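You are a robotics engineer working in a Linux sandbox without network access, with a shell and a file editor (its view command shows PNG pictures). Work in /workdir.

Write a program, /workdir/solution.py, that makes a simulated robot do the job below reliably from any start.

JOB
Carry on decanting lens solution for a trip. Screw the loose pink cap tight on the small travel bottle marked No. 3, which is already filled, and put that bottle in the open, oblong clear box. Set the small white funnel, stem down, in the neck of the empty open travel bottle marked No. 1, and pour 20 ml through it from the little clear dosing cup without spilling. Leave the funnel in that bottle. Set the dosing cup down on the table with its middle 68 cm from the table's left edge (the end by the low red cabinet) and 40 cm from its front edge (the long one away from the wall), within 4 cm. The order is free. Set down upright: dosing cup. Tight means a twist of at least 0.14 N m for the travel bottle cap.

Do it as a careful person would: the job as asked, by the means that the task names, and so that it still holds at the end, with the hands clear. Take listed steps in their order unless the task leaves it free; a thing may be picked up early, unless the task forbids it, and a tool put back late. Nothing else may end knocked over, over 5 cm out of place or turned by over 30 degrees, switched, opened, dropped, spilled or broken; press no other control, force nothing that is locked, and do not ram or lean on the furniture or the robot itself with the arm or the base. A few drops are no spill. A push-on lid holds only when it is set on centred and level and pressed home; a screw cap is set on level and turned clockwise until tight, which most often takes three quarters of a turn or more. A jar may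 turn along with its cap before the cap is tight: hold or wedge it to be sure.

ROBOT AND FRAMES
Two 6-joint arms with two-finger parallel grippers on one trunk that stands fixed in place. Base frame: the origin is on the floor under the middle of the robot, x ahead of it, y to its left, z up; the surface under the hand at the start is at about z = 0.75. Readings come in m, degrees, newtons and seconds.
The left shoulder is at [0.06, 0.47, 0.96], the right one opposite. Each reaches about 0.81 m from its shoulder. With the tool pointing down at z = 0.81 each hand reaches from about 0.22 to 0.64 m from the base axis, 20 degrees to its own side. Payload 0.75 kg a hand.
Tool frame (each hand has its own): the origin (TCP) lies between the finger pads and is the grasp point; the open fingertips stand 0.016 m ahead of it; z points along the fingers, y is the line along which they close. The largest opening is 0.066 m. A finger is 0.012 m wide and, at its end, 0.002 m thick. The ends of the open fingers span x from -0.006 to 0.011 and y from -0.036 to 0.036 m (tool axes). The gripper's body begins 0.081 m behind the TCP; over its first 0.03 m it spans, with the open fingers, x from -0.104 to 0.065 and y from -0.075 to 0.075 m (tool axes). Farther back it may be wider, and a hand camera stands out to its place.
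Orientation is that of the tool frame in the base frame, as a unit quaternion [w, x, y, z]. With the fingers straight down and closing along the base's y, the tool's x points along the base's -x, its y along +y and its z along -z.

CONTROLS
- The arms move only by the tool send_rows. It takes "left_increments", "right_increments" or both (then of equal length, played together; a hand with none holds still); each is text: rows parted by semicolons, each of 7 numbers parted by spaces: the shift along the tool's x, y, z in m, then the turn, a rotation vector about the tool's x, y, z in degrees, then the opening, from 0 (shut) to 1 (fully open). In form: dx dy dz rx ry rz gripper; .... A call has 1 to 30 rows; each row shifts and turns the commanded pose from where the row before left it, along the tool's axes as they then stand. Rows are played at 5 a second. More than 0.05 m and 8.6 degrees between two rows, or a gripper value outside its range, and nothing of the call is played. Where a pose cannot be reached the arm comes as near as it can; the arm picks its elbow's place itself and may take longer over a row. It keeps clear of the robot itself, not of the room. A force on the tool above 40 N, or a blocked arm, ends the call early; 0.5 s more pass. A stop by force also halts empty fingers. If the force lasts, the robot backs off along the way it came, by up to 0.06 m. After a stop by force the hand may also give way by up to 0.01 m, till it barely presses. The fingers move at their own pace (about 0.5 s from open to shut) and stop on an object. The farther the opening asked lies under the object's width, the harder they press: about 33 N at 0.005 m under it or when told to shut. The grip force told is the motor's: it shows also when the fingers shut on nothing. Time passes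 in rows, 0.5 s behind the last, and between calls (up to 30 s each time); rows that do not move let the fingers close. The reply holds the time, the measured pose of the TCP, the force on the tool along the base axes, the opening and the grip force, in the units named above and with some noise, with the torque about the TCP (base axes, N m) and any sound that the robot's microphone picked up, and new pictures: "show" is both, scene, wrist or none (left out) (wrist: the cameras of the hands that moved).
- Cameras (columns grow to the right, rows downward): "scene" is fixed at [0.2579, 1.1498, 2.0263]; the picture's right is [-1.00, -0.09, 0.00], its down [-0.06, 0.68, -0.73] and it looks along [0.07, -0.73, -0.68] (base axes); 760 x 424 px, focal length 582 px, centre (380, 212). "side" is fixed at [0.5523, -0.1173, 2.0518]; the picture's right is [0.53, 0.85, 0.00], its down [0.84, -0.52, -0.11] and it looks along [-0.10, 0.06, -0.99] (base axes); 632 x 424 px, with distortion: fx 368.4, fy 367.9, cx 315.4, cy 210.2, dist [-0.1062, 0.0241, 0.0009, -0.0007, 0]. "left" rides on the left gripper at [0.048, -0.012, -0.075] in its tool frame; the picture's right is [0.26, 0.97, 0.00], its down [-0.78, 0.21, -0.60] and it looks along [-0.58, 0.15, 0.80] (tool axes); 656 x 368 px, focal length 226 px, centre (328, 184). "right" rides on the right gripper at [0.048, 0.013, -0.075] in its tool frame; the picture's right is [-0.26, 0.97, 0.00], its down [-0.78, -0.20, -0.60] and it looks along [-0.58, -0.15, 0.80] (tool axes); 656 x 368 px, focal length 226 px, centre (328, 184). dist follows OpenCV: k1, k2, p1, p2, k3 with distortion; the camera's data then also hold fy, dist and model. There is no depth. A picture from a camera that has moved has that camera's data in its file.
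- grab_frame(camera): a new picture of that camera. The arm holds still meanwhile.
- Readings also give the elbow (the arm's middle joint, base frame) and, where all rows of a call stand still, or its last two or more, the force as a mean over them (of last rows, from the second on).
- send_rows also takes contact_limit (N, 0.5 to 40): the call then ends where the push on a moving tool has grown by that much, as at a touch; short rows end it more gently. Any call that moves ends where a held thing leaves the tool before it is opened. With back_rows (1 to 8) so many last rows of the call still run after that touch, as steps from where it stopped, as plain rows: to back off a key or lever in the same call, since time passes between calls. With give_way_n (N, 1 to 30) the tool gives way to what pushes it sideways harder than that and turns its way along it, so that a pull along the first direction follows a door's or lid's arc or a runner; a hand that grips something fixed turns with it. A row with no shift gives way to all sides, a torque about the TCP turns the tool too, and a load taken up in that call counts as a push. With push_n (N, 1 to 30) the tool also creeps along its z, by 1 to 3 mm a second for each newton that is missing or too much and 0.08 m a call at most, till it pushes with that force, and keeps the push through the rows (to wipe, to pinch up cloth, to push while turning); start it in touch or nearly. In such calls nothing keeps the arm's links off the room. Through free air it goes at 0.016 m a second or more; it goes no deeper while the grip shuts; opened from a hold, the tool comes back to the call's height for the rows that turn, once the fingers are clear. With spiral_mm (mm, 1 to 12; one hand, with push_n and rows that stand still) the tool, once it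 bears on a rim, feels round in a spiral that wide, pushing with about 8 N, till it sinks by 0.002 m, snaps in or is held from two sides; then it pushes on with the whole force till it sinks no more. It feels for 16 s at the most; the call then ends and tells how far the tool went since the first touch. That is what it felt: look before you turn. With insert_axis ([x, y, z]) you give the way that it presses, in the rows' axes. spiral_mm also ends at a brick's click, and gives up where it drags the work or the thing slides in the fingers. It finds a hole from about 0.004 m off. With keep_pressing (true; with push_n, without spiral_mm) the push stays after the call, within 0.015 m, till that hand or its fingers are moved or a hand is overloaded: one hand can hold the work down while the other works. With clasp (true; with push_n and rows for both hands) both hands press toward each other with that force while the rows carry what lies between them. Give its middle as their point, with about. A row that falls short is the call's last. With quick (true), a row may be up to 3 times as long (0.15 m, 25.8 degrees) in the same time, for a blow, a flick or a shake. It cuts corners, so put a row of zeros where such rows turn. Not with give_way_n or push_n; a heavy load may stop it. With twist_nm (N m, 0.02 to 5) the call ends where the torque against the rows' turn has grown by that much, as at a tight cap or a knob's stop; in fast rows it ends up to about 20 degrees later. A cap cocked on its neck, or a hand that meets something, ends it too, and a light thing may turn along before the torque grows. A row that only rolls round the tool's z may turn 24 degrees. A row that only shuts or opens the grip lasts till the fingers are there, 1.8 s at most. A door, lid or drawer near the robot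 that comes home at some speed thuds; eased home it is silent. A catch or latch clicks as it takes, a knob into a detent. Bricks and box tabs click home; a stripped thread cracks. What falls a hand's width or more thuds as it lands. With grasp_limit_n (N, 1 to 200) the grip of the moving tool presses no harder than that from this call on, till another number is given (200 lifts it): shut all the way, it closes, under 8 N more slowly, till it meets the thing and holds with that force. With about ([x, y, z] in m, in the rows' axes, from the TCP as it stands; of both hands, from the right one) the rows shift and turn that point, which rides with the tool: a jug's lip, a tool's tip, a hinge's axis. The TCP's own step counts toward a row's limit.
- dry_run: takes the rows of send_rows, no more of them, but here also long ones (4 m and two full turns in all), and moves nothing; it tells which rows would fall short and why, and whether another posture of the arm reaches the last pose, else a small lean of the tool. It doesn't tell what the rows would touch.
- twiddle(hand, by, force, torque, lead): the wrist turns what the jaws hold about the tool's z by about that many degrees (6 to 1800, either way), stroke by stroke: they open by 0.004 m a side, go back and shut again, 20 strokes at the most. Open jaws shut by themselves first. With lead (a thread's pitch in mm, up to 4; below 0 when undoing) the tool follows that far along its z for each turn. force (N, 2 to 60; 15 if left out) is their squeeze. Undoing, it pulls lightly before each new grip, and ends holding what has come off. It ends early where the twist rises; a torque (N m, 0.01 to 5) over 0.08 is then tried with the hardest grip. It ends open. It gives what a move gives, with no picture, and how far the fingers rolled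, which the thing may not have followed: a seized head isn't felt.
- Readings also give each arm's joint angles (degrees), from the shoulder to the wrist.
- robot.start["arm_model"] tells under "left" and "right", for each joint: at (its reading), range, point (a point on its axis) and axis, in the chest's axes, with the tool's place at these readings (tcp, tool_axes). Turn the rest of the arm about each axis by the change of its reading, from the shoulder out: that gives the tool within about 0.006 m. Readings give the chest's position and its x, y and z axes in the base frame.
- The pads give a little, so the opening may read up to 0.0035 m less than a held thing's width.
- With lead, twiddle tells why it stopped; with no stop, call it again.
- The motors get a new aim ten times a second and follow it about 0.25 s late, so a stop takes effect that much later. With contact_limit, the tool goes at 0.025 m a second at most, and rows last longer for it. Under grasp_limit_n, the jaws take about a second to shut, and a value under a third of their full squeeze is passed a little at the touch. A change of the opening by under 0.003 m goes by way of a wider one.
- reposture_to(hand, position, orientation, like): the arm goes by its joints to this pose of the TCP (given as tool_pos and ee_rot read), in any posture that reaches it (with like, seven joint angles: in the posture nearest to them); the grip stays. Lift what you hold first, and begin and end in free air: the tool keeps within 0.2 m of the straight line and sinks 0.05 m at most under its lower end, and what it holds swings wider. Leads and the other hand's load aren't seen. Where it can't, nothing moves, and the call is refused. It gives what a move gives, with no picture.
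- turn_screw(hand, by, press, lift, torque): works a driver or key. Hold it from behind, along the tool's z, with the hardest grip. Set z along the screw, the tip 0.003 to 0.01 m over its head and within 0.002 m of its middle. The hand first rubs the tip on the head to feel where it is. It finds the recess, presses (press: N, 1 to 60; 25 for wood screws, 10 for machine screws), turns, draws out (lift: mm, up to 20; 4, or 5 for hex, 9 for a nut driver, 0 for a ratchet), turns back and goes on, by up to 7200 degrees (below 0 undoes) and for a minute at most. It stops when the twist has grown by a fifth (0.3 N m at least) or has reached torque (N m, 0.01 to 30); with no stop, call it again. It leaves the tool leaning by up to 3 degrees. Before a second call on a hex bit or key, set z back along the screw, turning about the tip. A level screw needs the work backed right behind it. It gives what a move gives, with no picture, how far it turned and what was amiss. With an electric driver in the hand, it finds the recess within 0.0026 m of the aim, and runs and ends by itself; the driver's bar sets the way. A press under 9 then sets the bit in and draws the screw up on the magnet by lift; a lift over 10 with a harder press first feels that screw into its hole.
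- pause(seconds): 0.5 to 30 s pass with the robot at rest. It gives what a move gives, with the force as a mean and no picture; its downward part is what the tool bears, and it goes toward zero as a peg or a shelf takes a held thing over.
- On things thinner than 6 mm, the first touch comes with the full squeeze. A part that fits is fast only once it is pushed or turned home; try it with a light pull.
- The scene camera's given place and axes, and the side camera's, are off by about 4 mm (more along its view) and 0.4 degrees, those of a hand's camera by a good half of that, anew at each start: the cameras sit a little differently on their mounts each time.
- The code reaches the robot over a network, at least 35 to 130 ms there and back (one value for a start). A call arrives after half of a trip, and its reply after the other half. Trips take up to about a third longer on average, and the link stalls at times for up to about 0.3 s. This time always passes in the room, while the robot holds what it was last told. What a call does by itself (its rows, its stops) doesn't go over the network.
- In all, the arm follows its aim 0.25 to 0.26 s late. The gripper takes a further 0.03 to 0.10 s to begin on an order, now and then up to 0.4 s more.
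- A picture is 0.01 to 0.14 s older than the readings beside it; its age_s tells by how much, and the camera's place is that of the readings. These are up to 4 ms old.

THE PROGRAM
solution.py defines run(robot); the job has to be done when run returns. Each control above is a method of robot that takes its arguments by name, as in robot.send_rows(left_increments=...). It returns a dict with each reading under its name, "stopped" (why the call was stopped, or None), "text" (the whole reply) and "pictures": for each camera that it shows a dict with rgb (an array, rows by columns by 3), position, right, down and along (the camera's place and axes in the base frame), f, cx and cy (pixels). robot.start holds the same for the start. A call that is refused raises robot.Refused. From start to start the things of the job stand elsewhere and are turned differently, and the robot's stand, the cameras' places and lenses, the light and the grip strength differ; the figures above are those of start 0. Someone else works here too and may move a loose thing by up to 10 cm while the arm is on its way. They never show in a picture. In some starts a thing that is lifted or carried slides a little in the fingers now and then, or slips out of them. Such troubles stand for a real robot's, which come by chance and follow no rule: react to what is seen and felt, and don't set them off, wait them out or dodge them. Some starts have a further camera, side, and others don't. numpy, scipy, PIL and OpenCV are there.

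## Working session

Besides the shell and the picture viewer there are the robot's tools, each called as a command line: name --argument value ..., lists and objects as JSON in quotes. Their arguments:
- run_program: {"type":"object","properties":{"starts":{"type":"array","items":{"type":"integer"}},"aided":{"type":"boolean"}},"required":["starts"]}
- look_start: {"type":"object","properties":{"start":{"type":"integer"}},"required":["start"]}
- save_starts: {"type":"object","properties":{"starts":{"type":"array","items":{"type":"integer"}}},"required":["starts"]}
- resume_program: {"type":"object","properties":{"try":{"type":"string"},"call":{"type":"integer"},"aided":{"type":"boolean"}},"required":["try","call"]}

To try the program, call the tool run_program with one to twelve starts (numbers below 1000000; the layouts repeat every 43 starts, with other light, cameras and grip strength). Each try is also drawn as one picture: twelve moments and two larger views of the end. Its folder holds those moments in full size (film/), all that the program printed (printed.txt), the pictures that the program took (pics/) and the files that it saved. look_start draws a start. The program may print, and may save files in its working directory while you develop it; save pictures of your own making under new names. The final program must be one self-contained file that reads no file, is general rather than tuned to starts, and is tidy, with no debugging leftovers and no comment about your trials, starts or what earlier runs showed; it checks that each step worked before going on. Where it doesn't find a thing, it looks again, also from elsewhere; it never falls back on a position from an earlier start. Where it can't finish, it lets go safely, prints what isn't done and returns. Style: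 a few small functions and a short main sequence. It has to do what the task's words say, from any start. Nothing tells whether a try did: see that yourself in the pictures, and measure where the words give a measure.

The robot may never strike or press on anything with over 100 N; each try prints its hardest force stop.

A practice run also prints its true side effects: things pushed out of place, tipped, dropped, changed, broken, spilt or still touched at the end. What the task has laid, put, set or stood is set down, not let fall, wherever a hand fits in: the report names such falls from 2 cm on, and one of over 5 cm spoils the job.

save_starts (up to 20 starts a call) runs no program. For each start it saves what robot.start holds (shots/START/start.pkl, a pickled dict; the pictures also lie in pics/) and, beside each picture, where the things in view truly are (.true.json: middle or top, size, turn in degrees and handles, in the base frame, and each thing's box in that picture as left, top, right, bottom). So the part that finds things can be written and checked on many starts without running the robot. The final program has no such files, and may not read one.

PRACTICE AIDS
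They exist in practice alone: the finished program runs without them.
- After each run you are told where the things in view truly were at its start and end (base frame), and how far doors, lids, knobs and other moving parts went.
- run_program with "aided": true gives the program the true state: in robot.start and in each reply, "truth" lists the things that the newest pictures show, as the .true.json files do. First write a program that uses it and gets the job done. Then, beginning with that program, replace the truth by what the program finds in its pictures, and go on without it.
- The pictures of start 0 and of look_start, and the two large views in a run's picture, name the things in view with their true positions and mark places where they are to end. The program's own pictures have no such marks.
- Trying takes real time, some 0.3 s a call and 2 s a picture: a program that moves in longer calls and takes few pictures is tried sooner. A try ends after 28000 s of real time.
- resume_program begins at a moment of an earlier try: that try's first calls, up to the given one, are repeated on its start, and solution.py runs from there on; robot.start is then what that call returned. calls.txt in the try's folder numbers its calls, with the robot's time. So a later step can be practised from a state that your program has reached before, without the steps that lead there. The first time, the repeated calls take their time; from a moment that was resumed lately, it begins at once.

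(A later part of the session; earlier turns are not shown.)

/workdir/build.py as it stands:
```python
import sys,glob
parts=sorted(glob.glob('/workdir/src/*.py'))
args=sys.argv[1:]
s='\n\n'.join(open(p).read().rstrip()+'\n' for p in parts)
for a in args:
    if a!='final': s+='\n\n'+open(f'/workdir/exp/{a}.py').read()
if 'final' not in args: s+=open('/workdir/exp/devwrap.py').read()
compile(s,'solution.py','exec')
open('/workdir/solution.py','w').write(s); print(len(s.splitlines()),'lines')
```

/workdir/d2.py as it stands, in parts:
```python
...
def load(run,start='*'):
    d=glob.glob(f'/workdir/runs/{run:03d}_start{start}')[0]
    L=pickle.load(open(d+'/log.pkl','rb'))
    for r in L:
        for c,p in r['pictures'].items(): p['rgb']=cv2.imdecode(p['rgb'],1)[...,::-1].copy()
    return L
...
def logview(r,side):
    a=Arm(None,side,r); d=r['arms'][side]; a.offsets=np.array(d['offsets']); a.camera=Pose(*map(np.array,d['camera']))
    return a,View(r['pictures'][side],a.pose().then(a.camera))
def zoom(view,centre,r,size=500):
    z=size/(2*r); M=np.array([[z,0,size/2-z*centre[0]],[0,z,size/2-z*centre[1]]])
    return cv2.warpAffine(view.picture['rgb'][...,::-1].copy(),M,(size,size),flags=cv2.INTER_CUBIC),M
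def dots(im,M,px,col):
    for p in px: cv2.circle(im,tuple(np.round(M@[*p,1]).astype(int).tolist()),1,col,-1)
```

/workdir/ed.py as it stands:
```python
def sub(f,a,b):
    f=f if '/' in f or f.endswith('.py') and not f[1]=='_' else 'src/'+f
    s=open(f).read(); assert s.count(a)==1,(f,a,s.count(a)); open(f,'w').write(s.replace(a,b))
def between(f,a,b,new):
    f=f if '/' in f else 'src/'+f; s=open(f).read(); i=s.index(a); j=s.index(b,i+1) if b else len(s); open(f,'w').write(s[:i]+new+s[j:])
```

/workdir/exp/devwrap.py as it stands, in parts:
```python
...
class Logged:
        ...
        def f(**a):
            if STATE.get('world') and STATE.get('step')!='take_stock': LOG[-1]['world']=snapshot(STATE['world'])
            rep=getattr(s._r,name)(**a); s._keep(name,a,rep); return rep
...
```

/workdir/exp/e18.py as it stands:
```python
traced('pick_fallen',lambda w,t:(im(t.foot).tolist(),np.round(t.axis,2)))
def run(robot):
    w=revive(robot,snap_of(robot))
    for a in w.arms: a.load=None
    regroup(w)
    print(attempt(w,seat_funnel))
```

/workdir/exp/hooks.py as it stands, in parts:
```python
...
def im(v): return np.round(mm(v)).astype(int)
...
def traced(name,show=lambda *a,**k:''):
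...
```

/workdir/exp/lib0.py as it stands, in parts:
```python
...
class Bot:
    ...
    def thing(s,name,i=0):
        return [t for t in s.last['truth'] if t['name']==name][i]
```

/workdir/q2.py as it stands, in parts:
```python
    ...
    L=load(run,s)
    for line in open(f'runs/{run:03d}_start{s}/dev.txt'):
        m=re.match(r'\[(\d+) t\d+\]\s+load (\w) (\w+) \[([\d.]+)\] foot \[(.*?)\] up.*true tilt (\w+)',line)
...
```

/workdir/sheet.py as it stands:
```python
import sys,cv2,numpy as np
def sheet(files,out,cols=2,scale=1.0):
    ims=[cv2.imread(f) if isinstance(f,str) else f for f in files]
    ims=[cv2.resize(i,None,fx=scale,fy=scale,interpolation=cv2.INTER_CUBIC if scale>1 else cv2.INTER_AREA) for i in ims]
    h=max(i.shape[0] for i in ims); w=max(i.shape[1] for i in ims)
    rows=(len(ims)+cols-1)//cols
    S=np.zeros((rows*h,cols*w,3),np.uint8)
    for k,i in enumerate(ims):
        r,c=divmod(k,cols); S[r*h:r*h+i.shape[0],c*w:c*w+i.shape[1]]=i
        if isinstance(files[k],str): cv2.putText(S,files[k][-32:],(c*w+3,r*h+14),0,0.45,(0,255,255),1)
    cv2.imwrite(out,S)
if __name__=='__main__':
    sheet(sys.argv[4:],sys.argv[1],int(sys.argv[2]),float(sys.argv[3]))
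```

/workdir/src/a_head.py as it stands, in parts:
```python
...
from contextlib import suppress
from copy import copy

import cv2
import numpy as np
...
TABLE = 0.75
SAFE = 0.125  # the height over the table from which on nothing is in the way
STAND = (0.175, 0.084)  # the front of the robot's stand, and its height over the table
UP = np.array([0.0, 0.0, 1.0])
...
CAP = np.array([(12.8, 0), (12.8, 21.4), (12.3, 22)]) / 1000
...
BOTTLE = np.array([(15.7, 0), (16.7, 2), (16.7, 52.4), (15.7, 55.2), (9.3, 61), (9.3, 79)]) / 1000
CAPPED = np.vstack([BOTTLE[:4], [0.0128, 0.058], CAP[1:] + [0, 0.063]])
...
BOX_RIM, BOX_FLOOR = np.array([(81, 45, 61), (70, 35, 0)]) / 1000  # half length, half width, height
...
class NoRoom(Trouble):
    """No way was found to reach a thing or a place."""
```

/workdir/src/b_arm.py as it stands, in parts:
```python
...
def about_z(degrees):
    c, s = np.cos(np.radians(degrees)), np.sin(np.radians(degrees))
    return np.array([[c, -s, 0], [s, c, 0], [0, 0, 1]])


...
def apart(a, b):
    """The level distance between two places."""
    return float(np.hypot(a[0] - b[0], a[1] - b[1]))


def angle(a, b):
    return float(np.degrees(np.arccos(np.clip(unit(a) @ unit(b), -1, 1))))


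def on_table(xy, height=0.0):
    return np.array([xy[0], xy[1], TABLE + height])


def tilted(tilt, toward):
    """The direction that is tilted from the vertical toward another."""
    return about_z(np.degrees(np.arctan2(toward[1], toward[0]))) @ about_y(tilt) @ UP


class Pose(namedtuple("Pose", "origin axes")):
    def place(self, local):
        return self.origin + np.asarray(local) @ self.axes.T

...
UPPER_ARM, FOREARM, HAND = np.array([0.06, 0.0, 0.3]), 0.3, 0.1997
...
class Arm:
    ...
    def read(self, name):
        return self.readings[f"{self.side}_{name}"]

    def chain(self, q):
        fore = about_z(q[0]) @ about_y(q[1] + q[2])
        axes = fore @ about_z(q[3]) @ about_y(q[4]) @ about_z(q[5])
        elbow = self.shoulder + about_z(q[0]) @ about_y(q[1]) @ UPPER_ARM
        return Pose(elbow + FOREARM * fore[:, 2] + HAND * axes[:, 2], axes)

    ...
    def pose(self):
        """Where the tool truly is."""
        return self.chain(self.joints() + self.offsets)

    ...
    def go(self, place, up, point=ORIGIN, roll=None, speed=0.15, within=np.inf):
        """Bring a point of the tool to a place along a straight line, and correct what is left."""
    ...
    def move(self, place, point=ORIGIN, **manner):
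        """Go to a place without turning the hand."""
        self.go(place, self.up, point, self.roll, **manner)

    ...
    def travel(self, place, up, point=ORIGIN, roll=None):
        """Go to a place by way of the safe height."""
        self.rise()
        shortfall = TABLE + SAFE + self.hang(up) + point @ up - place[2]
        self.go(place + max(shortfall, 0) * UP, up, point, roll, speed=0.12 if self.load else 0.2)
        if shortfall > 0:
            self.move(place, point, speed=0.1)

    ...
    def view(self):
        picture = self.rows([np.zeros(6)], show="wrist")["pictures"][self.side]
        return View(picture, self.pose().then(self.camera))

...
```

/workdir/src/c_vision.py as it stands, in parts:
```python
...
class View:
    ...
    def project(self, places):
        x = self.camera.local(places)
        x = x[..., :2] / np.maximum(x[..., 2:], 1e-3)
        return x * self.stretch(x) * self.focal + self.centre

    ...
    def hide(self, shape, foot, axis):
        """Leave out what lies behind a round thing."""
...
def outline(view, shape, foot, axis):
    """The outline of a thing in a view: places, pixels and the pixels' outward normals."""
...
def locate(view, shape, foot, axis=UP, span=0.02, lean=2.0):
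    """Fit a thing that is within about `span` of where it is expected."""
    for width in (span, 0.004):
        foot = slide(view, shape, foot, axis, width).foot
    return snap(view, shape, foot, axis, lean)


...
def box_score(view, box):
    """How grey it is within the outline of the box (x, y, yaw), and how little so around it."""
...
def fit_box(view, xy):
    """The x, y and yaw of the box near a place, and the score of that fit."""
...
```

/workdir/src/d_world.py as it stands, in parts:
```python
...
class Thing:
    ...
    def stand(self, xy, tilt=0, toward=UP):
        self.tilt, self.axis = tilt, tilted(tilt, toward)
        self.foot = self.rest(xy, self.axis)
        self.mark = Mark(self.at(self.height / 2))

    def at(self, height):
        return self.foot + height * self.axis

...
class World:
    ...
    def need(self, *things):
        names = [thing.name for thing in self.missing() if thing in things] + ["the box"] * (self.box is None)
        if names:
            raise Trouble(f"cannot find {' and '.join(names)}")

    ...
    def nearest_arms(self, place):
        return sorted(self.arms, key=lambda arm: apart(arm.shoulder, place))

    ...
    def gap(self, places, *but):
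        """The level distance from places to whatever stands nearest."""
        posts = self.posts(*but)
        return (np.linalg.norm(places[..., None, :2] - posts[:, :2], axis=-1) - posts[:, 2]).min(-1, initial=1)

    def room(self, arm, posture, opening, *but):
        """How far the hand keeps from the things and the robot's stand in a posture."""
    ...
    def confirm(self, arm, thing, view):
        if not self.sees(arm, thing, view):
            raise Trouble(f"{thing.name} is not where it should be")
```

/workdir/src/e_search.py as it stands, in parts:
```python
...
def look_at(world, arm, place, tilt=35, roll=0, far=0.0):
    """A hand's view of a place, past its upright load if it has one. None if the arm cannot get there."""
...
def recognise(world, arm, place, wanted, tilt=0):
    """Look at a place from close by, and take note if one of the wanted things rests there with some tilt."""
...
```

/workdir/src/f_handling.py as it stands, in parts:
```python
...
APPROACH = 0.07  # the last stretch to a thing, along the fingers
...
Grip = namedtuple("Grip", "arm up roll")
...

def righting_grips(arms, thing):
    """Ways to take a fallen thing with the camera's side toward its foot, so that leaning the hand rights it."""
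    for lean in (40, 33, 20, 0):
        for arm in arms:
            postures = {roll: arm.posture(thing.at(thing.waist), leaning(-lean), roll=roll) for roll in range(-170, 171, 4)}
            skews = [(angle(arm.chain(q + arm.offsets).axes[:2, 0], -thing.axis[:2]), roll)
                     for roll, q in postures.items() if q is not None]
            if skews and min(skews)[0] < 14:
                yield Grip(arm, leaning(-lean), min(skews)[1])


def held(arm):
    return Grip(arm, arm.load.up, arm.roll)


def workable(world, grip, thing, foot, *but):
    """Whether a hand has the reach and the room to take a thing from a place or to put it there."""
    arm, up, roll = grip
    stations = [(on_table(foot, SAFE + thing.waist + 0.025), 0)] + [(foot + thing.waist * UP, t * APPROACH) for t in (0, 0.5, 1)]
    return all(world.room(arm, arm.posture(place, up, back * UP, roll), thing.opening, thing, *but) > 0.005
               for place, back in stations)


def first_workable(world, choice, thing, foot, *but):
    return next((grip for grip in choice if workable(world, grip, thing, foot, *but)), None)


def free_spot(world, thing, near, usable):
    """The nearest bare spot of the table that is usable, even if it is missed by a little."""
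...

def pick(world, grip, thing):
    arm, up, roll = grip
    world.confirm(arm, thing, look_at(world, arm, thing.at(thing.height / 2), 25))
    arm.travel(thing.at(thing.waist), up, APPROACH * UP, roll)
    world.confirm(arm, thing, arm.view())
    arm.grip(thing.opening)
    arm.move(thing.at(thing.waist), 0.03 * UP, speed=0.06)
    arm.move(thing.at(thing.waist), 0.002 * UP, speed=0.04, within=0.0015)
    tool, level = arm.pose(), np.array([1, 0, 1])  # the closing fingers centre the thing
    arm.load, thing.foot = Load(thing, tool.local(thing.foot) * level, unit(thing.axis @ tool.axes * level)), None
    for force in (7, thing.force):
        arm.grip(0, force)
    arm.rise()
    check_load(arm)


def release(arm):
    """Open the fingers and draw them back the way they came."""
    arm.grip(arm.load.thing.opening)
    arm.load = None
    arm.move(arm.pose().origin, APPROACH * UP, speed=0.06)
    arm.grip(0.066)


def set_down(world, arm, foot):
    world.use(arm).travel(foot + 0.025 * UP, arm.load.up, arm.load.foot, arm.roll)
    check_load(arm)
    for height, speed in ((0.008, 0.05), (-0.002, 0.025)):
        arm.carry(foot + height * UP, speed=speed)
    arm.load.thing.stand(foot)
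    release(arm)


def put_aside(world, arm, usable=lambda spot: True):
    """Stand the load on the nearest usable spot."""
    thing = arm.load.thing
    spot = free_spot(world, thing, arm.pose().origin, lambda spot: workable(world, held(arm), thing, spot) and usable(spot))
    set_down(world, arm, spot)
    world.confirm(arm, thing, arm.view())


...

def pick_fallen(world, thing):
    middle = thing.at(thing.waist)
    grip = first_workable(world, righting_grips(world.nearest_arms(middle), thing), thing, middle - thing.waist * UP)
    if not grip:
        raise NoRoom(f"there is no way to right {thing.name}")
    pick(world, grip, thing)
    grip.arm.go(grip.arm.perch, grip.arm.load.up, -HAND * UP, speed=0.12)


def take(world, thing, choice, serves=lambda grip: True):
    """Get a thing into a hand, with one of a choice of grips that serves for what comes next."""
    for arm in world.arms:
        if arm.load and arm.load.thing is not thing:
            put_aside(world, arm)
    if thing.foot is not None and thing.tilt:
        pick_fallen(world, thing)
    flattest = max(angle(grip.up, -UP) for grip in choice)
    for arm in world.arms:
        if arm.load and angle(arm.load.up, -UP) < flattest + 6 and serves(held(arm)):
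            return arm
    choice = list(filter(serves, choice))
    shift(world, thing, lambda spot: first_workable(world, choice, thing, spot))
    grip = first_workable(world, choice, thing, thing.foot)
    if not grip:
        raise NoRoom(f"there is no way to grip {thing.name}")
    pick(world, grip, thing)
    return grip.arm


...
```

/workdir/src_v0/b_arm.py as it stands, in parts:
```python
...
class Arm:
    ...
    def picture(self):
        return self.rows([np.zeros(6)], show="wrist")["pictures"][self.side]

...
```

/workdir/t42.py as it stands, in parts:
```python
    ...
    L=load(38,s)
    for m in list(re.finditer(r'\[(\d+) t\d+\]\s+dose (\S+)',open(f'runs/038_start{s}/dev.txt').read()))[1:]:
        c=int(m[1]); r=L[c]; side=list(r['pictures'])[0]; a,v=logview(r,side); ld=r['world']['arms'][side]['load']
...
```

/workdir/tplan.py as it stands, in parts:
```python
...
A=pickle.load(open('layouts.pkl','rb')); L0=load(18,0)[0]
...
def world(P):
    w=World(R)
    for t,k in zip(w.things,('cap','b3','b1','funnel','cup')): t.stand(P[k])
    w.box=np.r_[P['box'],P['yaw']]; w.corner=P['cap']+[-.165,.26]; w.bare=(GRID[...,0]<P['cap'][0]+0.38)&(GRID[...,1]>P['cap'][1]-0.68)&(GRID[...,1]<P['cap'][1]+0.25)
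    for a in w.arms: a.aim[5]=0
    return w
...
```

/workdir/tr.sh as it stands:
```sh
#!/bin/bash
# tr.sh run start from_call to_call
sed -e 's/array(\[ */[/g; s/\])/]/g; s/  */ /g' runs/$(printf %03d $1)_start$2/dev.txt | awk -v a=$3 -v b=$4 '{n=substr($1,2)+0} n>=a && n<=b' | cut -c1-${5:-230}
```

```bash
cd /workdir && cat > t46.py <<'E'
exec(open('tplan.py').read().split("if __name__")[0])
from multiprocessing import Pool
def one(a):
    s,k=a; rng=np.random.default_rng(s*100+k); P=A[s]; w=world(P); w.things=[w.empty,w.funnel,w.cup]; f=w.funnel
    while True:
        p=on_table(P['funnel'])+about_z(rng.uniform(0,360))@[0.1,0,0]; ax=tilted(69,about_z(rng.uniform(0,360))[:,0])
        if p[0]>max(0.215,w.corner[0]+0.04) and w.gap(p,f)>0.045: break
    f.stand(p-0.028*ax,69,ax); m=f.at(f.waist)
    for w.least_bend in (50,43):
        g=first_workable(w,righting_grips(w.nearest_arms(m),f),f,m-f.waist*UP)
        if g: return round(angle(g.up,-UP)),p,ax
    return -1,p,ax
if __name__=='__main__':
    with Pool(8) as pool: R_=pool.map(one,[(s,k) for s in A for k in range(3)])
    print({v:sum(r[0]==v for r in R_) for v in (40,33,20,0,-1)})
    print([(round(r[1][0],2),round(r[1][1],2)) for r in R_ if r[0]<0])
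E
nproc; OMP_NUM_THREADS=1 timeout 550 python3 t46.py | sed 's/np.float64//g' | head; ./tr.sh 39 4 115 275 150 | grep "sees\|home"
```

```text
2
{40: 8, 33: 5, 20: 25, 0: 30, -1: 28}
[((0.36), (0.03)), ((0.25), (-0.07)), ((0.22), (-0.06)), ((0.42), (-0.03)), ((0.25), (0.25)), ((0.27), (0.06)), ((0.26), (0.01)), ((0.24), (0.21)), ((0.35), (0.03)), ((0.26), (0.11)), ((0.27), (0.04)), ((0.26), (0.19)), ((0.24), (0.01)), ((0.23), (0.08)), ((0.29), (0.01)), ((0.24), (-0.03)), ((0.24), (0.07)), ((0.41), (-0.05)), ((0.23), (0.06)), ((0.26), (0.05)), ((0.28), (0.2)), ((0.26), (0.07)), ((0.4), (0.06)), ((0.25), (0.03)), ((0.24), (0.04)), ((0.22), (0.17)), ((0.25), (0.07)), ((0.22), (0.27))]
[118 t775] sees r b1 True [0.73] moved [ 0.6 0.5 -1.7] err ([2, 1], 0)
[120 t778] sees r b1 True [0.61] moved [-0.1 0.3 -0.1] err ([2, 1], 0)
[137 t797] home 17 calls, miss [1. 1.5 2.6] aimed [0.1 0.8 3.6]
[141 t801] sees r b1 True [0.57] moved [-0.3 -0.4 0.1] err ([2, 1], 0)
[158 t821] home 17 calls, miss [0.2 0.3 2. ] aimed [0.3 1.1 4.6]
[162 t825] sees r b1 True [0.66] moved [-0.1 -0.2 0. ] err ([2, 1], 0)
[202 t868] home 40 calls, miss [-0.2 0.3 2.8] aimed [0.2 0.8 2.9]
[206 t872] sees r b1 True [0.68] moved [-1.1 -3. 0.1] err ([2, 0], 0)
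[225 t893] home 19 calls, miss [0.3 2. 2.8] aimed [0.5 0.7 3.3]
[229 t897] sees r b1 True [0.69] moved [ 0.3 -0.3 -0.1] err ([2, 0], 0)
[243 t913] home 14 calls, miss [0. 0.5 3.2] aimed [0.5 1.2 5.1]
[247 t917] sees r b1 True [0.59] moved [-0.2 -0.9 0.8] err ([2, 0], 0)
[267 t940] home 20 calls, miss [-0.7 -1. -3.1] aimed [-0.1 0.4 1.8]
[274 t950] sees r b1 True [0.66] moved [-0.1 0.3 3. ] err ([2, 0], 0)
```

```bash
cd /workdir && for d in runs/02[789]_* runs/038_*; do [ -f $d/dev.txt ] && awk -v d=$d '/seat_funnel/{f=1} /\] pour/{f=0} f&&/pick/{g=$0} f&&/home/{n++} END{if(n) {sub(/.*pick/,"",g); print d,n,g}}' $d/dev.txt; done | head -30; ls runs/039_start4
```

```text
runs/027_start0 1  ('funnel', 'right', 25, None)
runs/027_start1 2  ('funnel', 'right', 25, None)
runs/027_start3 1  ('funnel', 'right', 25, None)
runs/028_start0 9  ('funnel', 'left', 25, None)
runs/028_start13 3  ('funnel', 'right', 25, -80)
runs/028_start2 12  ('cup', 'right', 35, None)
runs/028_start23 4  ('funnel', 'right', 18, None)
runs/028_start3 1  ('funnel', 'right', 25, None)
runs/029_start13 3  ('funnel', 'right', 25, -80)
runs/029_start2 12  ('funnel', 'left', 32, None)
runs/029_start23 1  ('funnel', 'right', 18, None)
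runs/029_start3 6  ('funnel', 'right', 18, None)
runs/029_start8 1  ('funnel', 'left', 18, None)
runs/038_start1 1  ('funnel', 'right', 25, None)
runs/038_start10 1  ('funnel', 'right', 25, None)
runs/038_start11 3  ('funnel', 'right', 25, None)
runs/038_start12 2  ('funnel', 'left', 25, None)
runs/038_start17 4  ('funnel', 'left', 25, None)
runs/038_start5 1  ('funnel', 'right', 25, None)
runs/038_start6 3  ('funnel', 'right', 25, None)
runs/038_start7 1  ('funnel', 'right', 25, None)
runs/038_start9 6  ('funnel', 'left', 25, None)
calls.txt
dev.txt
film
film.png
fits0.jpg
fits1.jpg
fits2.jpg
log.pkl
pics
printed.txt
solution.py
```

```bash
cd /workdir && python3 - <<'E'
from ed import *
sub('src/a_head.py','from copy import copy\n','from copy import copy\nfrom itertools import product\n')
between('src/f_handling.py','def righting_grips','def held','''def aligned_grips(arms, thing, height, turns):
    """Ways to take a fallen thing across its axis, with the camera's side toward its foot unless the hand is rolled.

    Each turn is a lean toward its top, a lean to its side and a roll.
    """
    heading = about_z(np.degrees(np.arctan2(thing.axis[1], thing.axis[0])))
    for (lean, side, roll), arm in product(turns, arms):
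        axes = heading @ Rotation.from_euler("XYZ", [side, 180 + lean, roll], degrees=True).as_matrix()
        posture = arm.posture(thing.at(height) - HAND * axes[:, 2], -UP, -HAND * UP, 0)
        if posture is not None:
            forearm = arm.chain((posture + arm.offsets) * [1, 1, 1, 0, 0, 0]).axes
            wrist = Rotation.from_matrix(forearm.T @ axes).as_euler("ZYZ", degrees=True)
            yield Grip(arm, axes[2], np.clip(wrist[2] - arm.offsets[5], -170, 170))


''')
between('src/f_handling.py','def workable','def first_workable','''def reachable(world, grip, place, opening, *but):
    """Whether a hand has the reach and the room to come to a place, from above and along its fingers."""
    arm, up, roll = grip
    stations = [(on_table(place, SAFE + 0.025 + min(place[2] - TABLE, 0.053)), 0)] + [(place, t * APPROACH) for t in (0, 0.5, 1)]
    return all(world.room(arm, arm.posture(place, up, back * UP, roll), opening, *but) > 0.005 for place, back in stations)


def workable(world, grip, thing, foot, *but):
    """Whether a hand can take a standing thing from a place or put it there."""
    return reachable(world, grip, foot + thing.waist * UP, thing.opening, thing, *but)


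''')
between('src/f_handling.py','def pick(','    tool, level','''def close_in(world, grip, thing, height, opening, short=0.002):
    """Bring the open fingers round a thing at some height of it, with the TCP a little short of its axis."""
    arm, up, roll = grip
    world.confirm(arm, thing, look_at(world, arm, thing.at(thing.height / 2), 25))
    arm.travel(thing.at(height), up, APPROACH * UP, roll)
    world.confirm(arm, thing, arm.view())
    arm.grip(opening)
    arm.move(thing.at(height), 0.03 * UP, speed=0.06)
    arm.move(thing.at(height), short * UP, speed=0.04, within=0.0015)


def pick(world, grip, thing):
    arm = grip.arm
    close_in(world, grip, thing, thing.waist, thing.opening)
''')
between('src/f_handling.py','def release','def set_down','''def release(arm, opening):
    """Open the fingers and draw them back the way they came."""
    arm.grip(opening)
    arm.load = None
    arm.move(arm.pose().origin, APPROACH * UP, speed=0.06)
    arm.grip(0.066)


''')
sub('src/f_handling.py','''    arm.load.thing.stand(foot)
    release(arm)''','''    arm.load.thing.stand(foot)
    release(arm, arm.load.thing.opening)''')
sub('src/g_job.py','    release(arm)','    release(arm, funnel.opening)')
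sub('src/f_handling.py','''    set_down(world, arm, spot)
    world.confirm(arm, thing, arm.view())''','''    set_down(world, arm, spot)
    world.confirm(arm, thing, look_at(world, arm, thing.at(0.025)))''')
between('src/f_handling.py','def pick_fallen','def take(','''def fetch_by_stem(world, funnel):
    """Lift the fallen funnel by its stem, and lay it down where a hand has room to right it."""
    height, opening = 0.016, 0.024
    turns = product((0, -15, 12, -28), (0, 15, -15, 25, -25), (0, 180))
    grip = next((grip for grip in aligned_grips(world.nearest_arms(funnel.foot), funnel, height, turns)
                 if reachable(world, grip, funnel.at(height) + 0.008 * UP, opening, funnel)), None)
    if not grip:
        raise NoRoom(f"there is no way to grip {funnel.name}")
    arm = grip.arm
    spot = free_spot(world, funnel, funnel.foot, lambda spot: (
        spot[0] > STAND[0] + 0.17 and apart(spot, arm.shoulder) < 0.43 and world.gap(spot, funnel) > 0.1
        and reachable(world, grip, spot + 0.02 * UP, opening, funnel)))
    close_in(world, grip, funnel, height, opening, short=0.011)
    arm.grip(0, 10)
    funnel.foot = None
    arm.travel(on_table(spot, arm.pose().origin[2] - TABLE), grip.up, roll=grip.roll)
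    release(arm, opening)
    recognise(world, arm, spot, [funnel], funnel.fallen)


def righting_grip(world, thing):
    """A grip on a fallen thing with which it stands upright once the hand leans outward."""
    world.need(thing)
    choice = aligned_grips(world.nearest_arms(thing.foot), thing, thing.waist, product((40, 33, 20, 10, 0), [0], [0]))
    return next((grip for grip in choice if reachable(world, grip, thing.at(thing.waist), thing.opening, thing)), None)


def pick_fallen(world, thing):
    if thing is world.funnel and not righting_grip(world, thing):
        fetch_by_stem(world, thing)
    grip = righting_grip(world, thing)
    if not grip:
        raise NoRoom(f"there is no way to right {thing.name}")
    pick(world, grip, thing)
    grip.arm.go(grip.arm.perch, grip.arm.load.up, -HAND * UP, speed=0.12)


''')
E
sed -n '/^def reachable/,/^def workable/p' src/f_handling.py | head -3
cat > t46.py <<'E'
exec(open('tplan.py').read().split("if __name__")[0])
from multiprocessing import Pool
class Stop(Exception): pass
def close_in(w,g,t,*a,**k): raise Stop(g)
def one(a):
    s,k=a; rng=np.random.default_rng(s*100+k); P=A[s]; w=world(P); w.things=[w.empty,w.funnel,w.cup]; f=w.funnel
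    while True:
        p=on_table(P['funnel'])+about_z(rng.uniform(0,360))@[0.1,0,0]; ax=tilted(69,about_z(rng.uniform(0,360))[:,0])
        if p[0]>max(0.215,w.corner[0]+0.04) and w.gap(p,f)>0.045: break
    f.stand(p-0.028*ax,69,ax); m=f.at(f.waist)
    for w.least_bend in (50,43,36):
        g=righting_grip(w,f)
        if g:
            x=g.arm.chain(g.arm.posture(m,g.up,roll=g.roll)).axes[:2,0]
            return round(angle(g.up,-UP)),p,ax,angle(x,-ax[:2])
        try: fetch_by_stem(w,f)
        except Stop as e:
            g=e.args[0]; y=g.arm.chain(g.arm.posture(f.at(0.016),g.up,roll=g.roll)).axes[:2,1]
            return 100,p,ax,abs(90-angle(y,ax[:2]))
        except NoRoom as e: why=str(e)
    return -1,p,ax,why
if __name__=='__main__':
    with Pool(2) as pool: R_=pool.map(one,[(s,k) for s in A for k in range(6)])
    print({v:sum(r[0]==v for r in R_) for v in (40,33,20,10,0,100,-1)}, np.round(sorted(r[3] for r in R_ if r[0]>=0)[-12:]))
    print([(round(r[1][0],2),round(r[1][1],2),round(np.degrees(np.arctan2(r[2][1],r[2][0]))),r[3][9:16]) for r in R_ if r[0]<0])
E
OMP_NUM_THREADS=1 timeout 550 python3 t46.py | sed 's/np.float64//g' | head
```

```text
def reachable(world, grip, place, opening, *but):
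    """Whether a hand has the reach and the room to come to a place, from above and along its fingers."""
    arm, up, roll = gripmultiprocessing.pool.RemoteTraceback: 
"""
Traceback (most recent call last):
  File "/workdir/t46.py", line 16, in one
    try: fetch_by_stem(w,f)
         ~~~~~~~~~~~~~^^^^^
  File "<string>", line 1139, in fetch_by_stem
  File "/workdir/t46.py", line 4, in close_in
    def close_in(w,g,t,*a,**k): raise Stop(g)
                                ^^^^^^^^^^^^^
Stop: Grip(arm=<__main__.Arm object at 0x7f19e3084710>, up=array([-0.    , -0.2588, -0.9659]), roll=np.float64(60.977861750980345))

During handling of the above exception, another exception occurred:

Traceback (most recent call last):
  File "/workdir/t46.py", line 18, in one
    g=e.args[0]; y=g.arm.chain(g.arm.posture(f.at(0.016),g.up,roll=g.roll)).axes[:2,1]
                   ~~~~~~~~~~~^^^^^^^^^^^^^^^^^^^^^^^^^^^^^^^^^^^^^^^^^^^^^
  File "<string>", line 138, in chain
TypeError: 'NoneType' object is not subscriptable
"""

The above exception was the direct cause of the following exception:

Traceback (most recent call last):
  File "/workdir/t46.py", line 23, in <module>
    with Pool(2) as pool: R_=pool.map(one,[(s,k) for s in A for k in range(6)])
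                             ~~~~~~~~^^^^^^^^^^^^^^^^^^^^^^^^^^^^^^^^^^^^^^^^^^
TypeError: 'NoneType' object is not subscriptable
```

```bash
cd /workdir && python3 - <<'E'
from ed import *
sub('src/f_handling.py','def reachable(world, grip, place, opening, *but):','def reachable(world, grip, place, opening, *but, short=0.0):')
sub('src/f_handling.py','''    stations = [(on_table(place, SAFE + 0.025 + min(place[2] - TABLE, 0.053)), 0)] + [(place, t * APPROACH) for t in (0, 0.5, 1)]
''','''    above = on_table(place, SAFE + 0.025 + min(place[2] - TABLE, 0.06))
    stations = [(above, 0)] + [(place, back) for back in np.linspace(short, APPROACH, 3)]
''')
sub('src/f_handling.py','height, opening = 0.016, 0.024','height, opening, short = 0.016, 0.024, 0.011  # the fingertips just reach round the stem')
sub('src/f_handling.py','funnel.at(height) + 0.008 * UP, opening, funnel)), None)','funnel.at(height), opening, funnel, short=short)), None)')
sub('src/f_handling.py','opening, short=0.011)','opening, short)')
E
sed -i 's/g.arm.posture(f.at(0.016),g.up,roll=g.roll)/g.arm.posture(f.at(0.016),g.up,0.011*UP,roll=g.roll)/' t46.py
OMP_NUM_THREADS=1 timeout 550 python3 t46.py 2>&1 | sed 's/np.float64//g' | head
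```

```text
{40: 6, 33: 15, 20: 55, 10: 46, 0: 19, 100: 48, -1: 3} [  0.   0.   0.   0.   0.   0.   0.   1.   1.   2.   4. 153.]
[((0.24), (-0.07), -93, 'no way '), ((0.23), (-0.07), 55, 'no way '), ((0.22), (-0.1), 90, 'no room')]
```

```bash
cd /workdir && python3 - <<'E'
from ed import *
sub('src/f_handling.py','''            wrist = Rotation.from_matrix(forearm.T @ axes).as_euler("ZYZ", degrees=True)
            yield Grip(arm, axes[2], np.clip(wrist[2] - arm.offsets[5], -170, 170))
''','''            twist, _, spin = Rotation.from_matrix(forearm.T @ axes).as_euler("ZYZ", degrees=True)
            if abs(twist) < 75:
                yield Grip(arm, axes[2], np.clip(spin - arm.offsets[5], -170, 170))
''')
E
OMP_NUM_THREADS=1 timeout 550 python3 t46.py 2>&1 | sed 's/np.float64//g' | head -4
cat >> exp/hooks.py <<'E'
traced('pick_fallen',lambda w,t:(im(t.foot).tolist(),np.round(t.axis,2)))
traced('fetch_by_stem',lambda w,t:'')
traced('close_in',lambda w,g,t,*a:(g.arm.side,np.round(g.up,2),g.roll and round(g.roll)))
E
sed -i '1d' exp/e18.py; python3 build.py common hooks state e18
```

```text
{40: 5, 33: 15, 20: 55, 10: 46, 0: 20, 100: 48, -1: 3} [0. 0. 0. 0. 0. 0. 0. 0. 1. 1. 2. 4.]
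[((0.24), (-0.07), -93, 'no way '), ((0.23), (-0.07), 55, 'no way '), ((0.22), (-0.1), 90, 'no room')]
1594 lines
```

resume_program --try "029_start16" --call 215 --aided true

```text
start 16: the program ran to its end; ended at 893 s after 250 calls; force stops 0; side effects: none; picture: runs/041_start16/film.png
truly, at the start (base frame, m): travel bottle middle [0.48, 0.147, 0.79], turned 92.0 degrees; travel box middle [0.661, -0.143, 0.78], turned 99.0 degrees; small funnel middle [0.226, -0.092, 0.778], turned 44.0 degrees; travel bottle middle [0.453, -0.138, 0.79], turned -43.0 degrees; dosing cup middle [0.51, -0.268, 0.771], turned 53.0 degrees; table top [0.615, -0.12, 0.75], turned -90.0 degrees; travel bottle cap middle [0.33, 0.09, 0.761], turned -90.0 degrees
truly, at the end (base frame, m): travel bottle middle [0.663, -0.146, 0.794], turned -47.0 degrees; travel box middle [0.658, -0.144, 0.78], turned 101.0 degrees; small funnel middle [0.453, -0.138, 0.834], turned -5.0 degrees; travel bottle middle [0.453, -0.138, 0.79], turned -43.0 degrees; dosing cup middle [0.51, -0.268, 0.771], turned 53.0 degrees; table top [0.615, -0.12, 0.75], turned -90.0 degrees; travel bottle cap middle [0.663, -0.146, 0.827], turned -45.0 degrees; lid middle [0.83, -0.25, 0.768], turned -90.0 degrees; travel bottle cap middle [0.83, -0.07, 0.761], turned -90.0 degrees
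True
```

resume_program --try "038_start14" --call 221 --aided true

```text
start 14: the program ran to its end; ended at 773 s after 129 calls; force stops 0; side effects: none; picture: runs/042_start14/film.png
truly, at the start (base frame, m): travel bottle middle [0.48, 0.196, 0.79], turned -27.0 degrees; travel box middle [0.564, -0.031, 0.78], turned 173.0 degrees; small funnel middle [0.246, 0.143, 0.778], turned -168.0 degrees; travel bottle middle [0.332, 0.091, 0.79], turned -86.0 degrees; dosing cup middle [0.526, -0.225, 0.771], turned -12.0 degrees; table top [0.665, 0.03, 0.75], turned -90.0 degrees; travel bottle cap middle [0.38, 0.24, 0.761], turned -90.0 degrees
truly, at the end (base frame, m): travel bottle middle [0.561, -0.034, 0.794], turned -149.0 degrees; travel box middle [0.559, -0.037, 0.78], turned 170.0 degrees; small funnel middle [0.331, 0.093, 0.834], turned 26.0 degrees; travel bottle middle [0.331, 0.093, 0.79], turned -89.0 degrees; dosing cup middle [0.526, -0.225, 0.771], turned -12.0 degrees; table top [0.665, 0.03, 0.75], turned -90.0 degrees; travel bottle cap middle [0.561, -0.034, 0.827], turned -43.0 degrees; microfibre cloth middle [0.593, -0.542, 0.753], its own corners [[0.504, -0.46, 0.753], [0.511, -0.626, 0.753], [0.677, -0.622, 0.753], [0.671, -0.456, 0.753]], 100% lying open
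truly, parts that move: kitchen scale tare button slides from 0 (shut) to 2 (open) mm: -0 at the start, -0 to -0 on the way, -0 at the end
True
```

resume_program --try "038_start15" --call 194 --aided true

```text
start 15: the program ran to its end; ended at 669 s after 116 calls; force stops 0; side effects: none; picture: runs/043_start15/film.png
truly, at the start (base frame, m): travel bottle middle [0.467, 0.322, 0.79], turned 68.0 degrees; travel box middle [0.63, 0.125, 0.78], turned -77.0 degrees; small funnel middle [0.269, 0.092, 0.778], turned -95.0 degrees; travel bottle middle [0.419, 0.129, 0.79], turned 94.0 degrees; dosing cup middle [0.419, -0.327, 0.771], turned 127.0 degrees; table top [0.615, 0.03, 0.75], turned -90.0 degrees; travel bottle cap middle [0.33, 0.24, 0.761], turned -90.0 degrees
truly, at the end (base frame, m): travel bottle middle [0.622, 0.155, 0.794], turned -38.0 degrees; travel box middle [0.629, 0.125, 0.78], turned -77.0 degrees; small funnel middle [0.419, 0.129, 0.833], turned -55.0 degrees; travel bottle middle [0.419, 0.129, 0.79], turned 94.0 degrees; dosing cup middle [0.419, -0.327, 0.771], turned 127.0 degrees; table top [0.615, 0.03, 0.75], turned -90.0 degrees; travel bottle cap middle [0.622, 0.155, 0.827], turned -9.0 degrees; microfibre cloth middle [0.543, -0.542, 0.753], its own corners [[0.454, -0.46, 0.753], [0.46, -0.626, 0.753], [0.627, -0.622, 0.753], [0.621, -0.456, 0.753]], 100% lying open; lens case cap middle [0.683, -0.475, 0.783], turned -90.0 degrees; kitchen scale middle [0.533, -0.755, 0.759], turned -90.0 degrees; kitchen scale tare button middle [0.447, -0.81, 0.769], slid to -0.0 (shut 0.0, open 0.002)
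truly, parts that move: kitchen scale tare button slides from 0 (shut) to 2 (open) mm: -0 at the start, -0 to -0 on the way, -0 at the end; lens solution bottle flip lid turns from 0 (shut) to 150 (open) degrees: -0 at the start, -0 to -0 on the way, -0 at the end
True
```

```bash
cd /workdir && for r in "41 16" "42 14" "43 15"; do ./tr.sh $r 30 400 170 | grep -v "sees . b1\|load . funnel 0\.[0-9]* foot \[[12]" | head -28; echo; done
```

```text
[63 t633] seat_funnel 
[63 t633] pick_fallen ([252, -222, 754], [-0.17, 0.92, 0.36])
[63 t633] fetch_by_stem 
[63 t633] close_in ('right', [-0. , 0.26, -0.97], -64)
[65 t636] sees r funnel True [0.78] moved [-0.1 0.5 0.3] err ([6, -25], 69)
[68 t643] sees r funnel True [0.71] moved [ 0.9 0.5 -0.1] err ([7, -24], 69)
[81 t672] pick ('funnel', 'right', 10, np.float64(-33.689792848854566))
[81 t672] close_in ('right', [0.17, 0. , -0.98], -34)
[83 t675] sees r funnel True [0.85] moved [0.2 0.6 0.3] err ([-7, -25], 70)
[86 t681] sees r funnel True [0.85] moved [1.2 0.9 0.3] err ([-5, -24], 70)
[93 t696] load r funnel 0.77 foot [45.5 -0.4 28.2] up [ -0.1 -54.2 -0. ] gap 0.0462 true tilt 70 err [ 2 2 -1] z 122 
[95 t706] set_down ('right', [505, -470, 750]
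[98 t714] load r funnel 0 foot [45.5 -0.4 28.2] up [0. 0. 0.] gap 0.0458 true tilt 1 err [0 3 0] z 24 
[106 t729] sees r funnel True [0.83] moved [ 1.9 -1.3 1. ] err ([-1, 1], 0)
[106 t729] pick ('funnel', 'right', 25, None)
[106 t729] close_in ('right', [-0.42, 0. , -0.91], None)
[108 t732] sees r funnel True [0.85] moved [-0.3 0.2 -0. ] err ([-1, 1], 0)
[111 t735] sees r funnel True [0.86] moved [0.2 0.2 0. ] err ([-1, 1], 0)
[164 t800] home 42 calls, miss [0. 1.4 0.4] aimed [-1.1 -0.9 1.2]
[185 t823] home 17 calls, miss [ 1.5 -0.1 0.3] aimed [1. 0.6 4.6]
[214 t853] home 25 calls, miss [1.6 0.1 0.2] aimed [1. 0.5 3.3]
[243 t883] home 25 calls, miss [-0.1 -0.9 -5.6] aimed [0.6 0.7 3.3]

[50 t600] seat_funnel 
[50 t600] pick_fallen ([305, 35, 755], [-0.45, 0.82, 0.36])
[50 t600] fetch_by_stem 
[50 t600] close_in ('left', [-0. , -0.26, -0.97], 164)
[52 t603] sees l funnel True [0.91] moved [0.9 0.4 0. ] err ([12, -24], 69)
[56 t617] sees l funnel True [0.88] moved [0.2 1.2 0.5] err ([12, -22], 69)
[71 t654] pick ('funnel', 'left', 20, np.float64(-170.0))
[71 t654] close_in ('left', [0.34, 0. , -0.94], -170)
[73 t658] sees l funnel True [0.91] moved [0.8 0.3 0. ] err ([18, -14], 69)
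[77 t671] sees l funnel True [0.9] moved [ 0.7 -0.4 0.2] err ([19, -14], 69)
[84 t686] load l funnel 0.81 foot [40.2 -1.1 35.9] up [ -1.3 -53.9 -0.5] gap 0.0459 true tilt 70 err [-1 1 0] z 123 
[87 t702] set_down ('left', [490, 415, 750]
[90 t709] load l funnel 0 foot [40.2 -1.1 35.9] up [0. 0. 0.] gap 0.0455 true tilt 3 err [-4 4 -4] z 25 
[98 t723] sees l funnel True [0.89] moved [ 0.1 -5.9 -1.5] err ([-6, 3], 0)
[98 t723] pick ('funnel', 'left', 25, None)
[98 t723] close_in ('left', [-0.42, 0. , -0.91], None)
[100 t726] sees l funnel True [0.92] moved [ 1. -0.1 0.5] err ([-5, 3], 0)
[103 t730] sees l funnel True [0.91] moved [ 0.3 0.2 -0.1] err ([-4, 3], 0)
[122 t763] home 7 calls, miss [-1.9 2.3 -9.1] aimed [ 0.6 -0.9 4.4]

[55 t558] seat_funnel 
[55 t558] pick_fallen ([273, 225, 754], [0.02, -0.93, 0.36])
[55 t558] pick ('funnel', 'left', 20, np.float64(20.54465688232865))
[55 t558] close_in ('left', [0.34, 0. , -0.94], 21)
[57 t562] sees l funnel True [0.95] moved [ 0. -0.3 0.1] err ([6, 28], 69)
[60 t568] sees l funnel True [0.94] moved [-0.3 -0. 0.9] err ([6, 28], 69)
[67 t583] load l funnel 0.87 foot [40.5 -0.5 32.5] up [ -0.4 -53.8 -0.2] gap 0.0449 true tilt 70 err [6 1 2] z 124 
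[69 t594] set_down ('left', [475, 415, 750]
[72 t601] load l funnel 0 foot [40.5 -0.5 32.5] up [0. 0. 0.] gap 0.0449 true tilt 1 err [6 0 1] z 25 
[80 t615] sees l funnel True [0.92] moved [ 4.5 -0.4 -0. ] err ([8, 1], 0)
[80 t615] pick ('funnel', 'left', 25, None)
[80 t615] close_in ('left', [-0.42, 0. , -0.91], None)
[82 t618] sees l funnel True [0.93] moved [-0.4 0.1 0.2] err ([7, 1], 0)
[85 t622] sees l funnel True [0.93] moved [ 0. -0. 0.1] err ([7, 1], 0)
[109 t660] home 12 calls, miss [-2.6 0.7 -7.7] aimed [ 0.7 -0.5 3.9]
```

```bash
cd /workdir && python3 - <<'E'
from ed import *
sub('src/f_handling.py','free_spot(world, thing, arm.pose().origin, lambda spot: workable(world, held(arm)','free_spot(world, thing, thing.mark.xy, lambda spot: workable(world, held(arm)')
sub('src/f_handling.py','"""Stand the load on the nearest usable spot."""','"""Stand the load on the usable spot that is nearest to where it came from."""')
E
for s in 1 5 6 7 9 10 11 12 14 15 17; do echo -n "s$s: "; awk '/screw_cap_on/{f=1} /tighten_cap/{f=0} f&&/load l cap/{g=1} f&&g&&/sees l b3/{printf "%s%s ",$6,$7; g=0}' runs/038_start$s/dev.txt; echo; done; grep -h "TROUBLE" runs/038_start{5,9,12,15}/dev.txt | head -20; ./tr.sh 38 12 125 200 140 | grep -v "sees" | head -30
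```

```text
s1: True[0.74] True[0.7] 
s5: True[0.74] True[0.7] 
s6: 
s7: True[0.56] True[0.54] 
s9: True[0.37] False[0.32] False[0.28] True[0.38] True[0.35] 
s10: True[0.56] True[0.53] 
s11: True[0.35] True[0.51] 
s12: True[0.49] True[0.47] 
s14: True[0.46] True[0.45] 
s15: True[0.38] False[0.32] True[0.37] True[0.4] True[0.35] 
s17: True[0.54] True[0.59] 
[151 t380] TROUBLE the box is out of reach
[254 t596] TROUBLE the right arm cannot reach [ 0.2  -0.32  0.88]
[263 t620] TROUBLE the right arm cannot reach [ 0.19 -0.32  0.88]
[270 t638] TROUBLE the right arm cannot reach [ 0.19 -0.32  0.88]
[277 t656] TROUBLE the right arm cannot reach [ 0.2  -0.32  0.88]
[90 t220] TROUBLE bottle No. 3 is not where it should be
[152 t382] TROUBLE the box is not where it should be
[195 t483] TROUBLE the box is not where it should be
[216 t547] TROUBLE the box is not where it should be
[95 t234] TROUBLE bottle No. 3 is not where it should be
[194 t448] TROUBLE the funnel is not where it should be
[306 t678] TROUBLE cannot find the funnel
[410 t886] TROUBLE cannot find the funnel
[514 t1093] TROUBLE cannot find the funnel
[127 t336] pack_bottle 
[127 t336] set_down ('left', [325, 115, 750]
[131 t341] load l b3 0.69 foot [ 0.5 0.5 82.6] up [ 1.1 0.9 -0. ] gap 0.0252 true tilt 0 err [ 0 -3 5] z 26 rel 265
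[137 t351] pick ('b3', 'left', 45, None)
[150 t380] load l b3 0.41 foot [55.2 0. 56.1] up [ 0. -0.1 -0. ] gap 0.0248 true tilt 0 err [-2 -2 2] z 125 rel 265
[152 t382] load l b3 0.43 foot [54.6 0. 55.8] up [ 0. -0.2 -0. ] gap 0.0248 true tilt 1 err [-2 -2 2] z 134 rel 265
[152 t382] box l False False
[152 t382] TROUBLE the box is not where it should be
[152 t382] regroup 
[162 t411] load l b3 0.25 foot [54.6 0. 55.8] up [0. 0. 0.] gap 0.0248 true tilt 2 err [0 0 1] z 127 rel 265
[171 t438] load l b3 0.43 foot [54.2 -0.1 55.4] up [-0.1 -0.2 0.1] gap 0.0248 true tilt 1 err [-2 -2 3] z 134 rel 265
[171 t438] box l True ([54, -6], 87)
[171 t438] find_missing []
[171 t438] pack_bottle 
[171 t438] set_down ('left', [325, 100, 750]
[174 t443] load l b3 0.5 foot [53.6 0. 55.4] up [ 0. 0. -0.] gap 0.0248 true tilt 0 err [-1 -2 4] z 23 rel 265
[180 t454] pick ('b3', 'left', 50, None)
[193 t481] load l b3 0 foot [60. 0. 52.7] up [0. 0. 0.] gap 0.0248 true tilt 0 err [-1 -5 3] z 124 rel 265
[195 t483] load l b3 0 foot [60. 0. 52.7] up [0. 0. 0.] gap 0.0248 true tilt 0 err [ 0 -4 3] z 126 rel 265
[195 t483] box l False False
[195 t483] TROUBLE the box is not where it should be
[195 t483] regroup 
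```

```bash
cd /workdir && cat > t47.py <<'E'
from d2 import *
import re
ims=[]
for s,c in ((9,90),(15,95),(1,0),(11,0)):
    L=load(38,s); txt=open(f'runs/038_start{s}/dev.txt').read()
    c=c or [int(m[1]) for m in re.finditer(r'\[(\d+) t\d+\]\s+load l cap',txt)][2]
    r=L[c]; a,v=logview(r,'left'); ld=r['world']['arms']['left']['load']; v.hide(CAP,a.pose().place(ld[1]),a.pose().axes@ld[2])
    fit=locate(v,BOTTLE,np.array(L[c-1]['world']['feet']['full'][0]),span=0.006); px=outline(v,BOTTLE,fit.foot,fit.axis)[1]
    im,M=zoom(v,px.mean(0),45,328); dots(im,M,px,(0,255,0)); cv2.putText(im,f's{s} {fit.score:.2f}',(3,14),0,0.5,(255,255,255),1); ims.append(im)
top=np.hstack(ims); ims=[]
L=load(38,12)
for c in (152,171,195,216):
    r=L[c]; a,v=logview(r,'left'); ld=r['world']['arms']['left']['load']; v.hide(CAPPED,a.pose().place(ld[1]),a.pose().axes@ld[2])
    b0=np.array(L[c-1]['world']['box']); b,sc=fit_box(v,b0); im=v.picture['rgb'][...,::-1].copy()
    ring=np.array([[1,1,1],[1,-1,1],[-1,-1,1],[-1,1,1]])
    for bb,col in ((b0,(255,0,0)),(b,(0,255,0))): cv2.polylines(im,[v.project(Pose(on_table(bb),about_z(bb[2])).place(ring*BOX_RIM)).astype(np.int32)],True,col)
    cv2.putText(im,f'c{c} {sc:.2f} own {box_score(v,b0):.2f}',(3,14),0,0.5,(255,255,255),1); ims.append(im)
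cv2.imwrite('o.jpg',np.vstack([top,np.hstack(ims[:2]),np.hstack(ims[2:])]))
E
python3 t47.py
```

```text
(no output)
```

View /workdir/o.jpg

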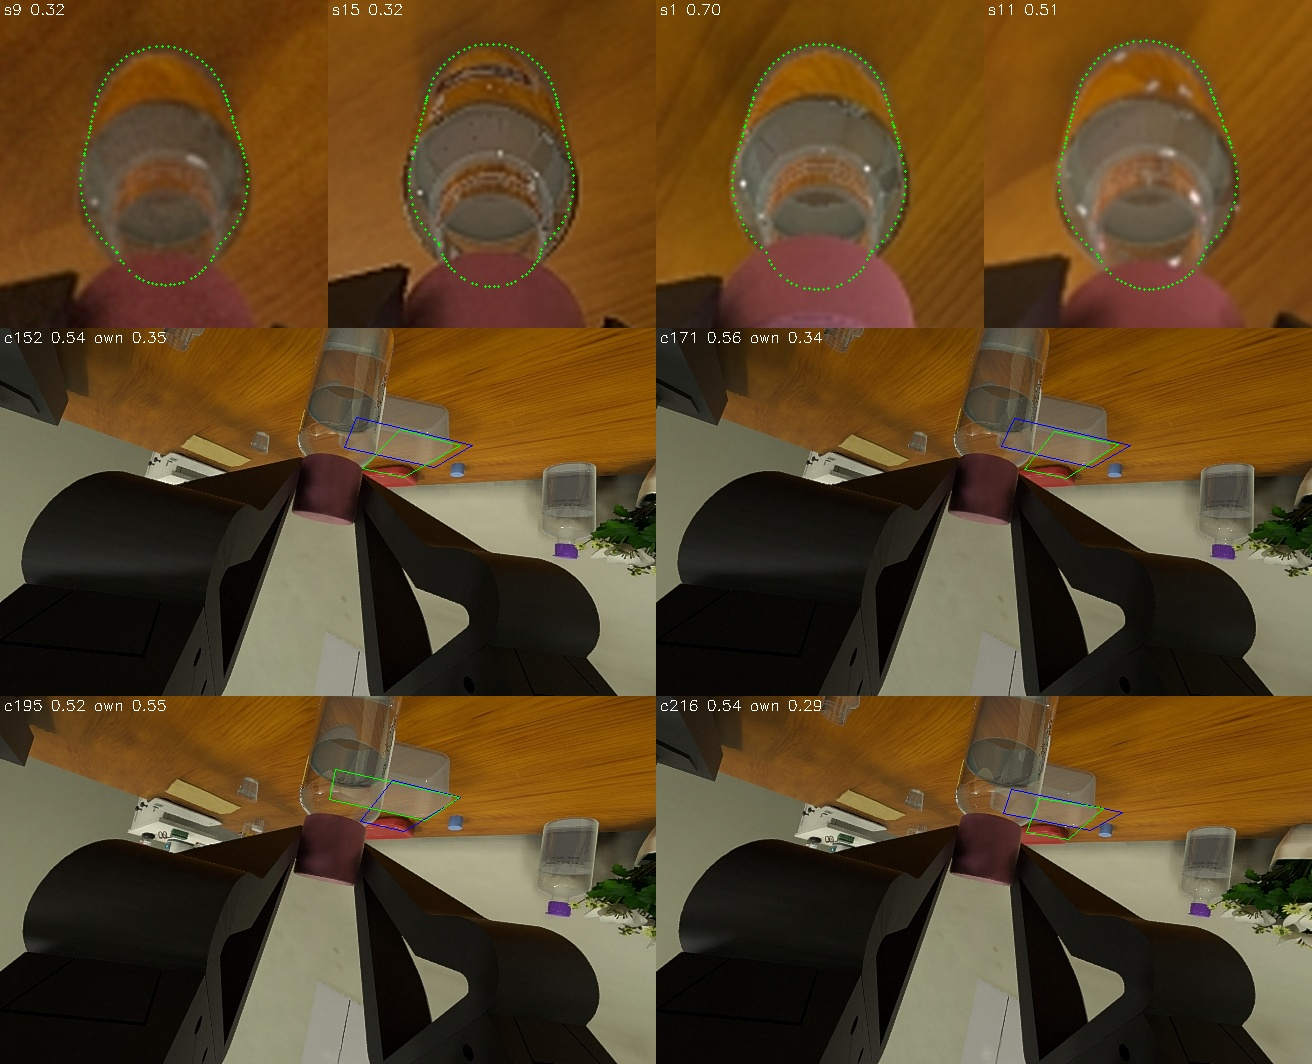

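```bash
cd /workdir && cat > t48.py <<'E'
from d2 import *
import re
ims=[]
for run,s in ((38,9),(39,4),(41,16),(38,17),(29,2)):
    L=load(run,s); txt=open(f'runs/{run:03d}_start{s}/dev.txt').read(); txt=txt[txt.index('seat_funnel'):]
    row=[]
    for m in list(re.finditer(r'\[(\d+) t\d+\]\s+home',txt))[:6]:
        c=int(m[1])+1; r=L[c]; side=list(r['pictures'])[0]; a,v=logview(r,side); W=r['world']; ld=W['arms'][side]['load']
        tip=a.pose().place(ld[1]); neck=np.array(W['feet']['empty'][0])+0.079*UP; t=np.linspace(0,6.28,16)[:,None]; ring=np.hstack([np.cos(t),np.sin(t),0*t])
        im,M=zoom(v,v.project(neck[None])[0],28,250); dots(im,M,v.project(neck+0.0093*ring),(0,255,0)); dots(im,M,v.project(tip+0.0049*ring),(0,0,255))
        cv2.putText(im,f'{run}_{s} {side[0]} z{(tip[2]-TABLE)*1e3:.0f}',(3,14),0,0.5,(255,255,255),1); row.append(im)
    ims.append(np.hstack(row+[np.zeros_like(row[0])]*(6-len(row))))
cv2.imwrite('o.jpg',np.vstack(ims),[1,92])
E
python3 t48.py 2>&1 | head
```

```text
(no output)
```

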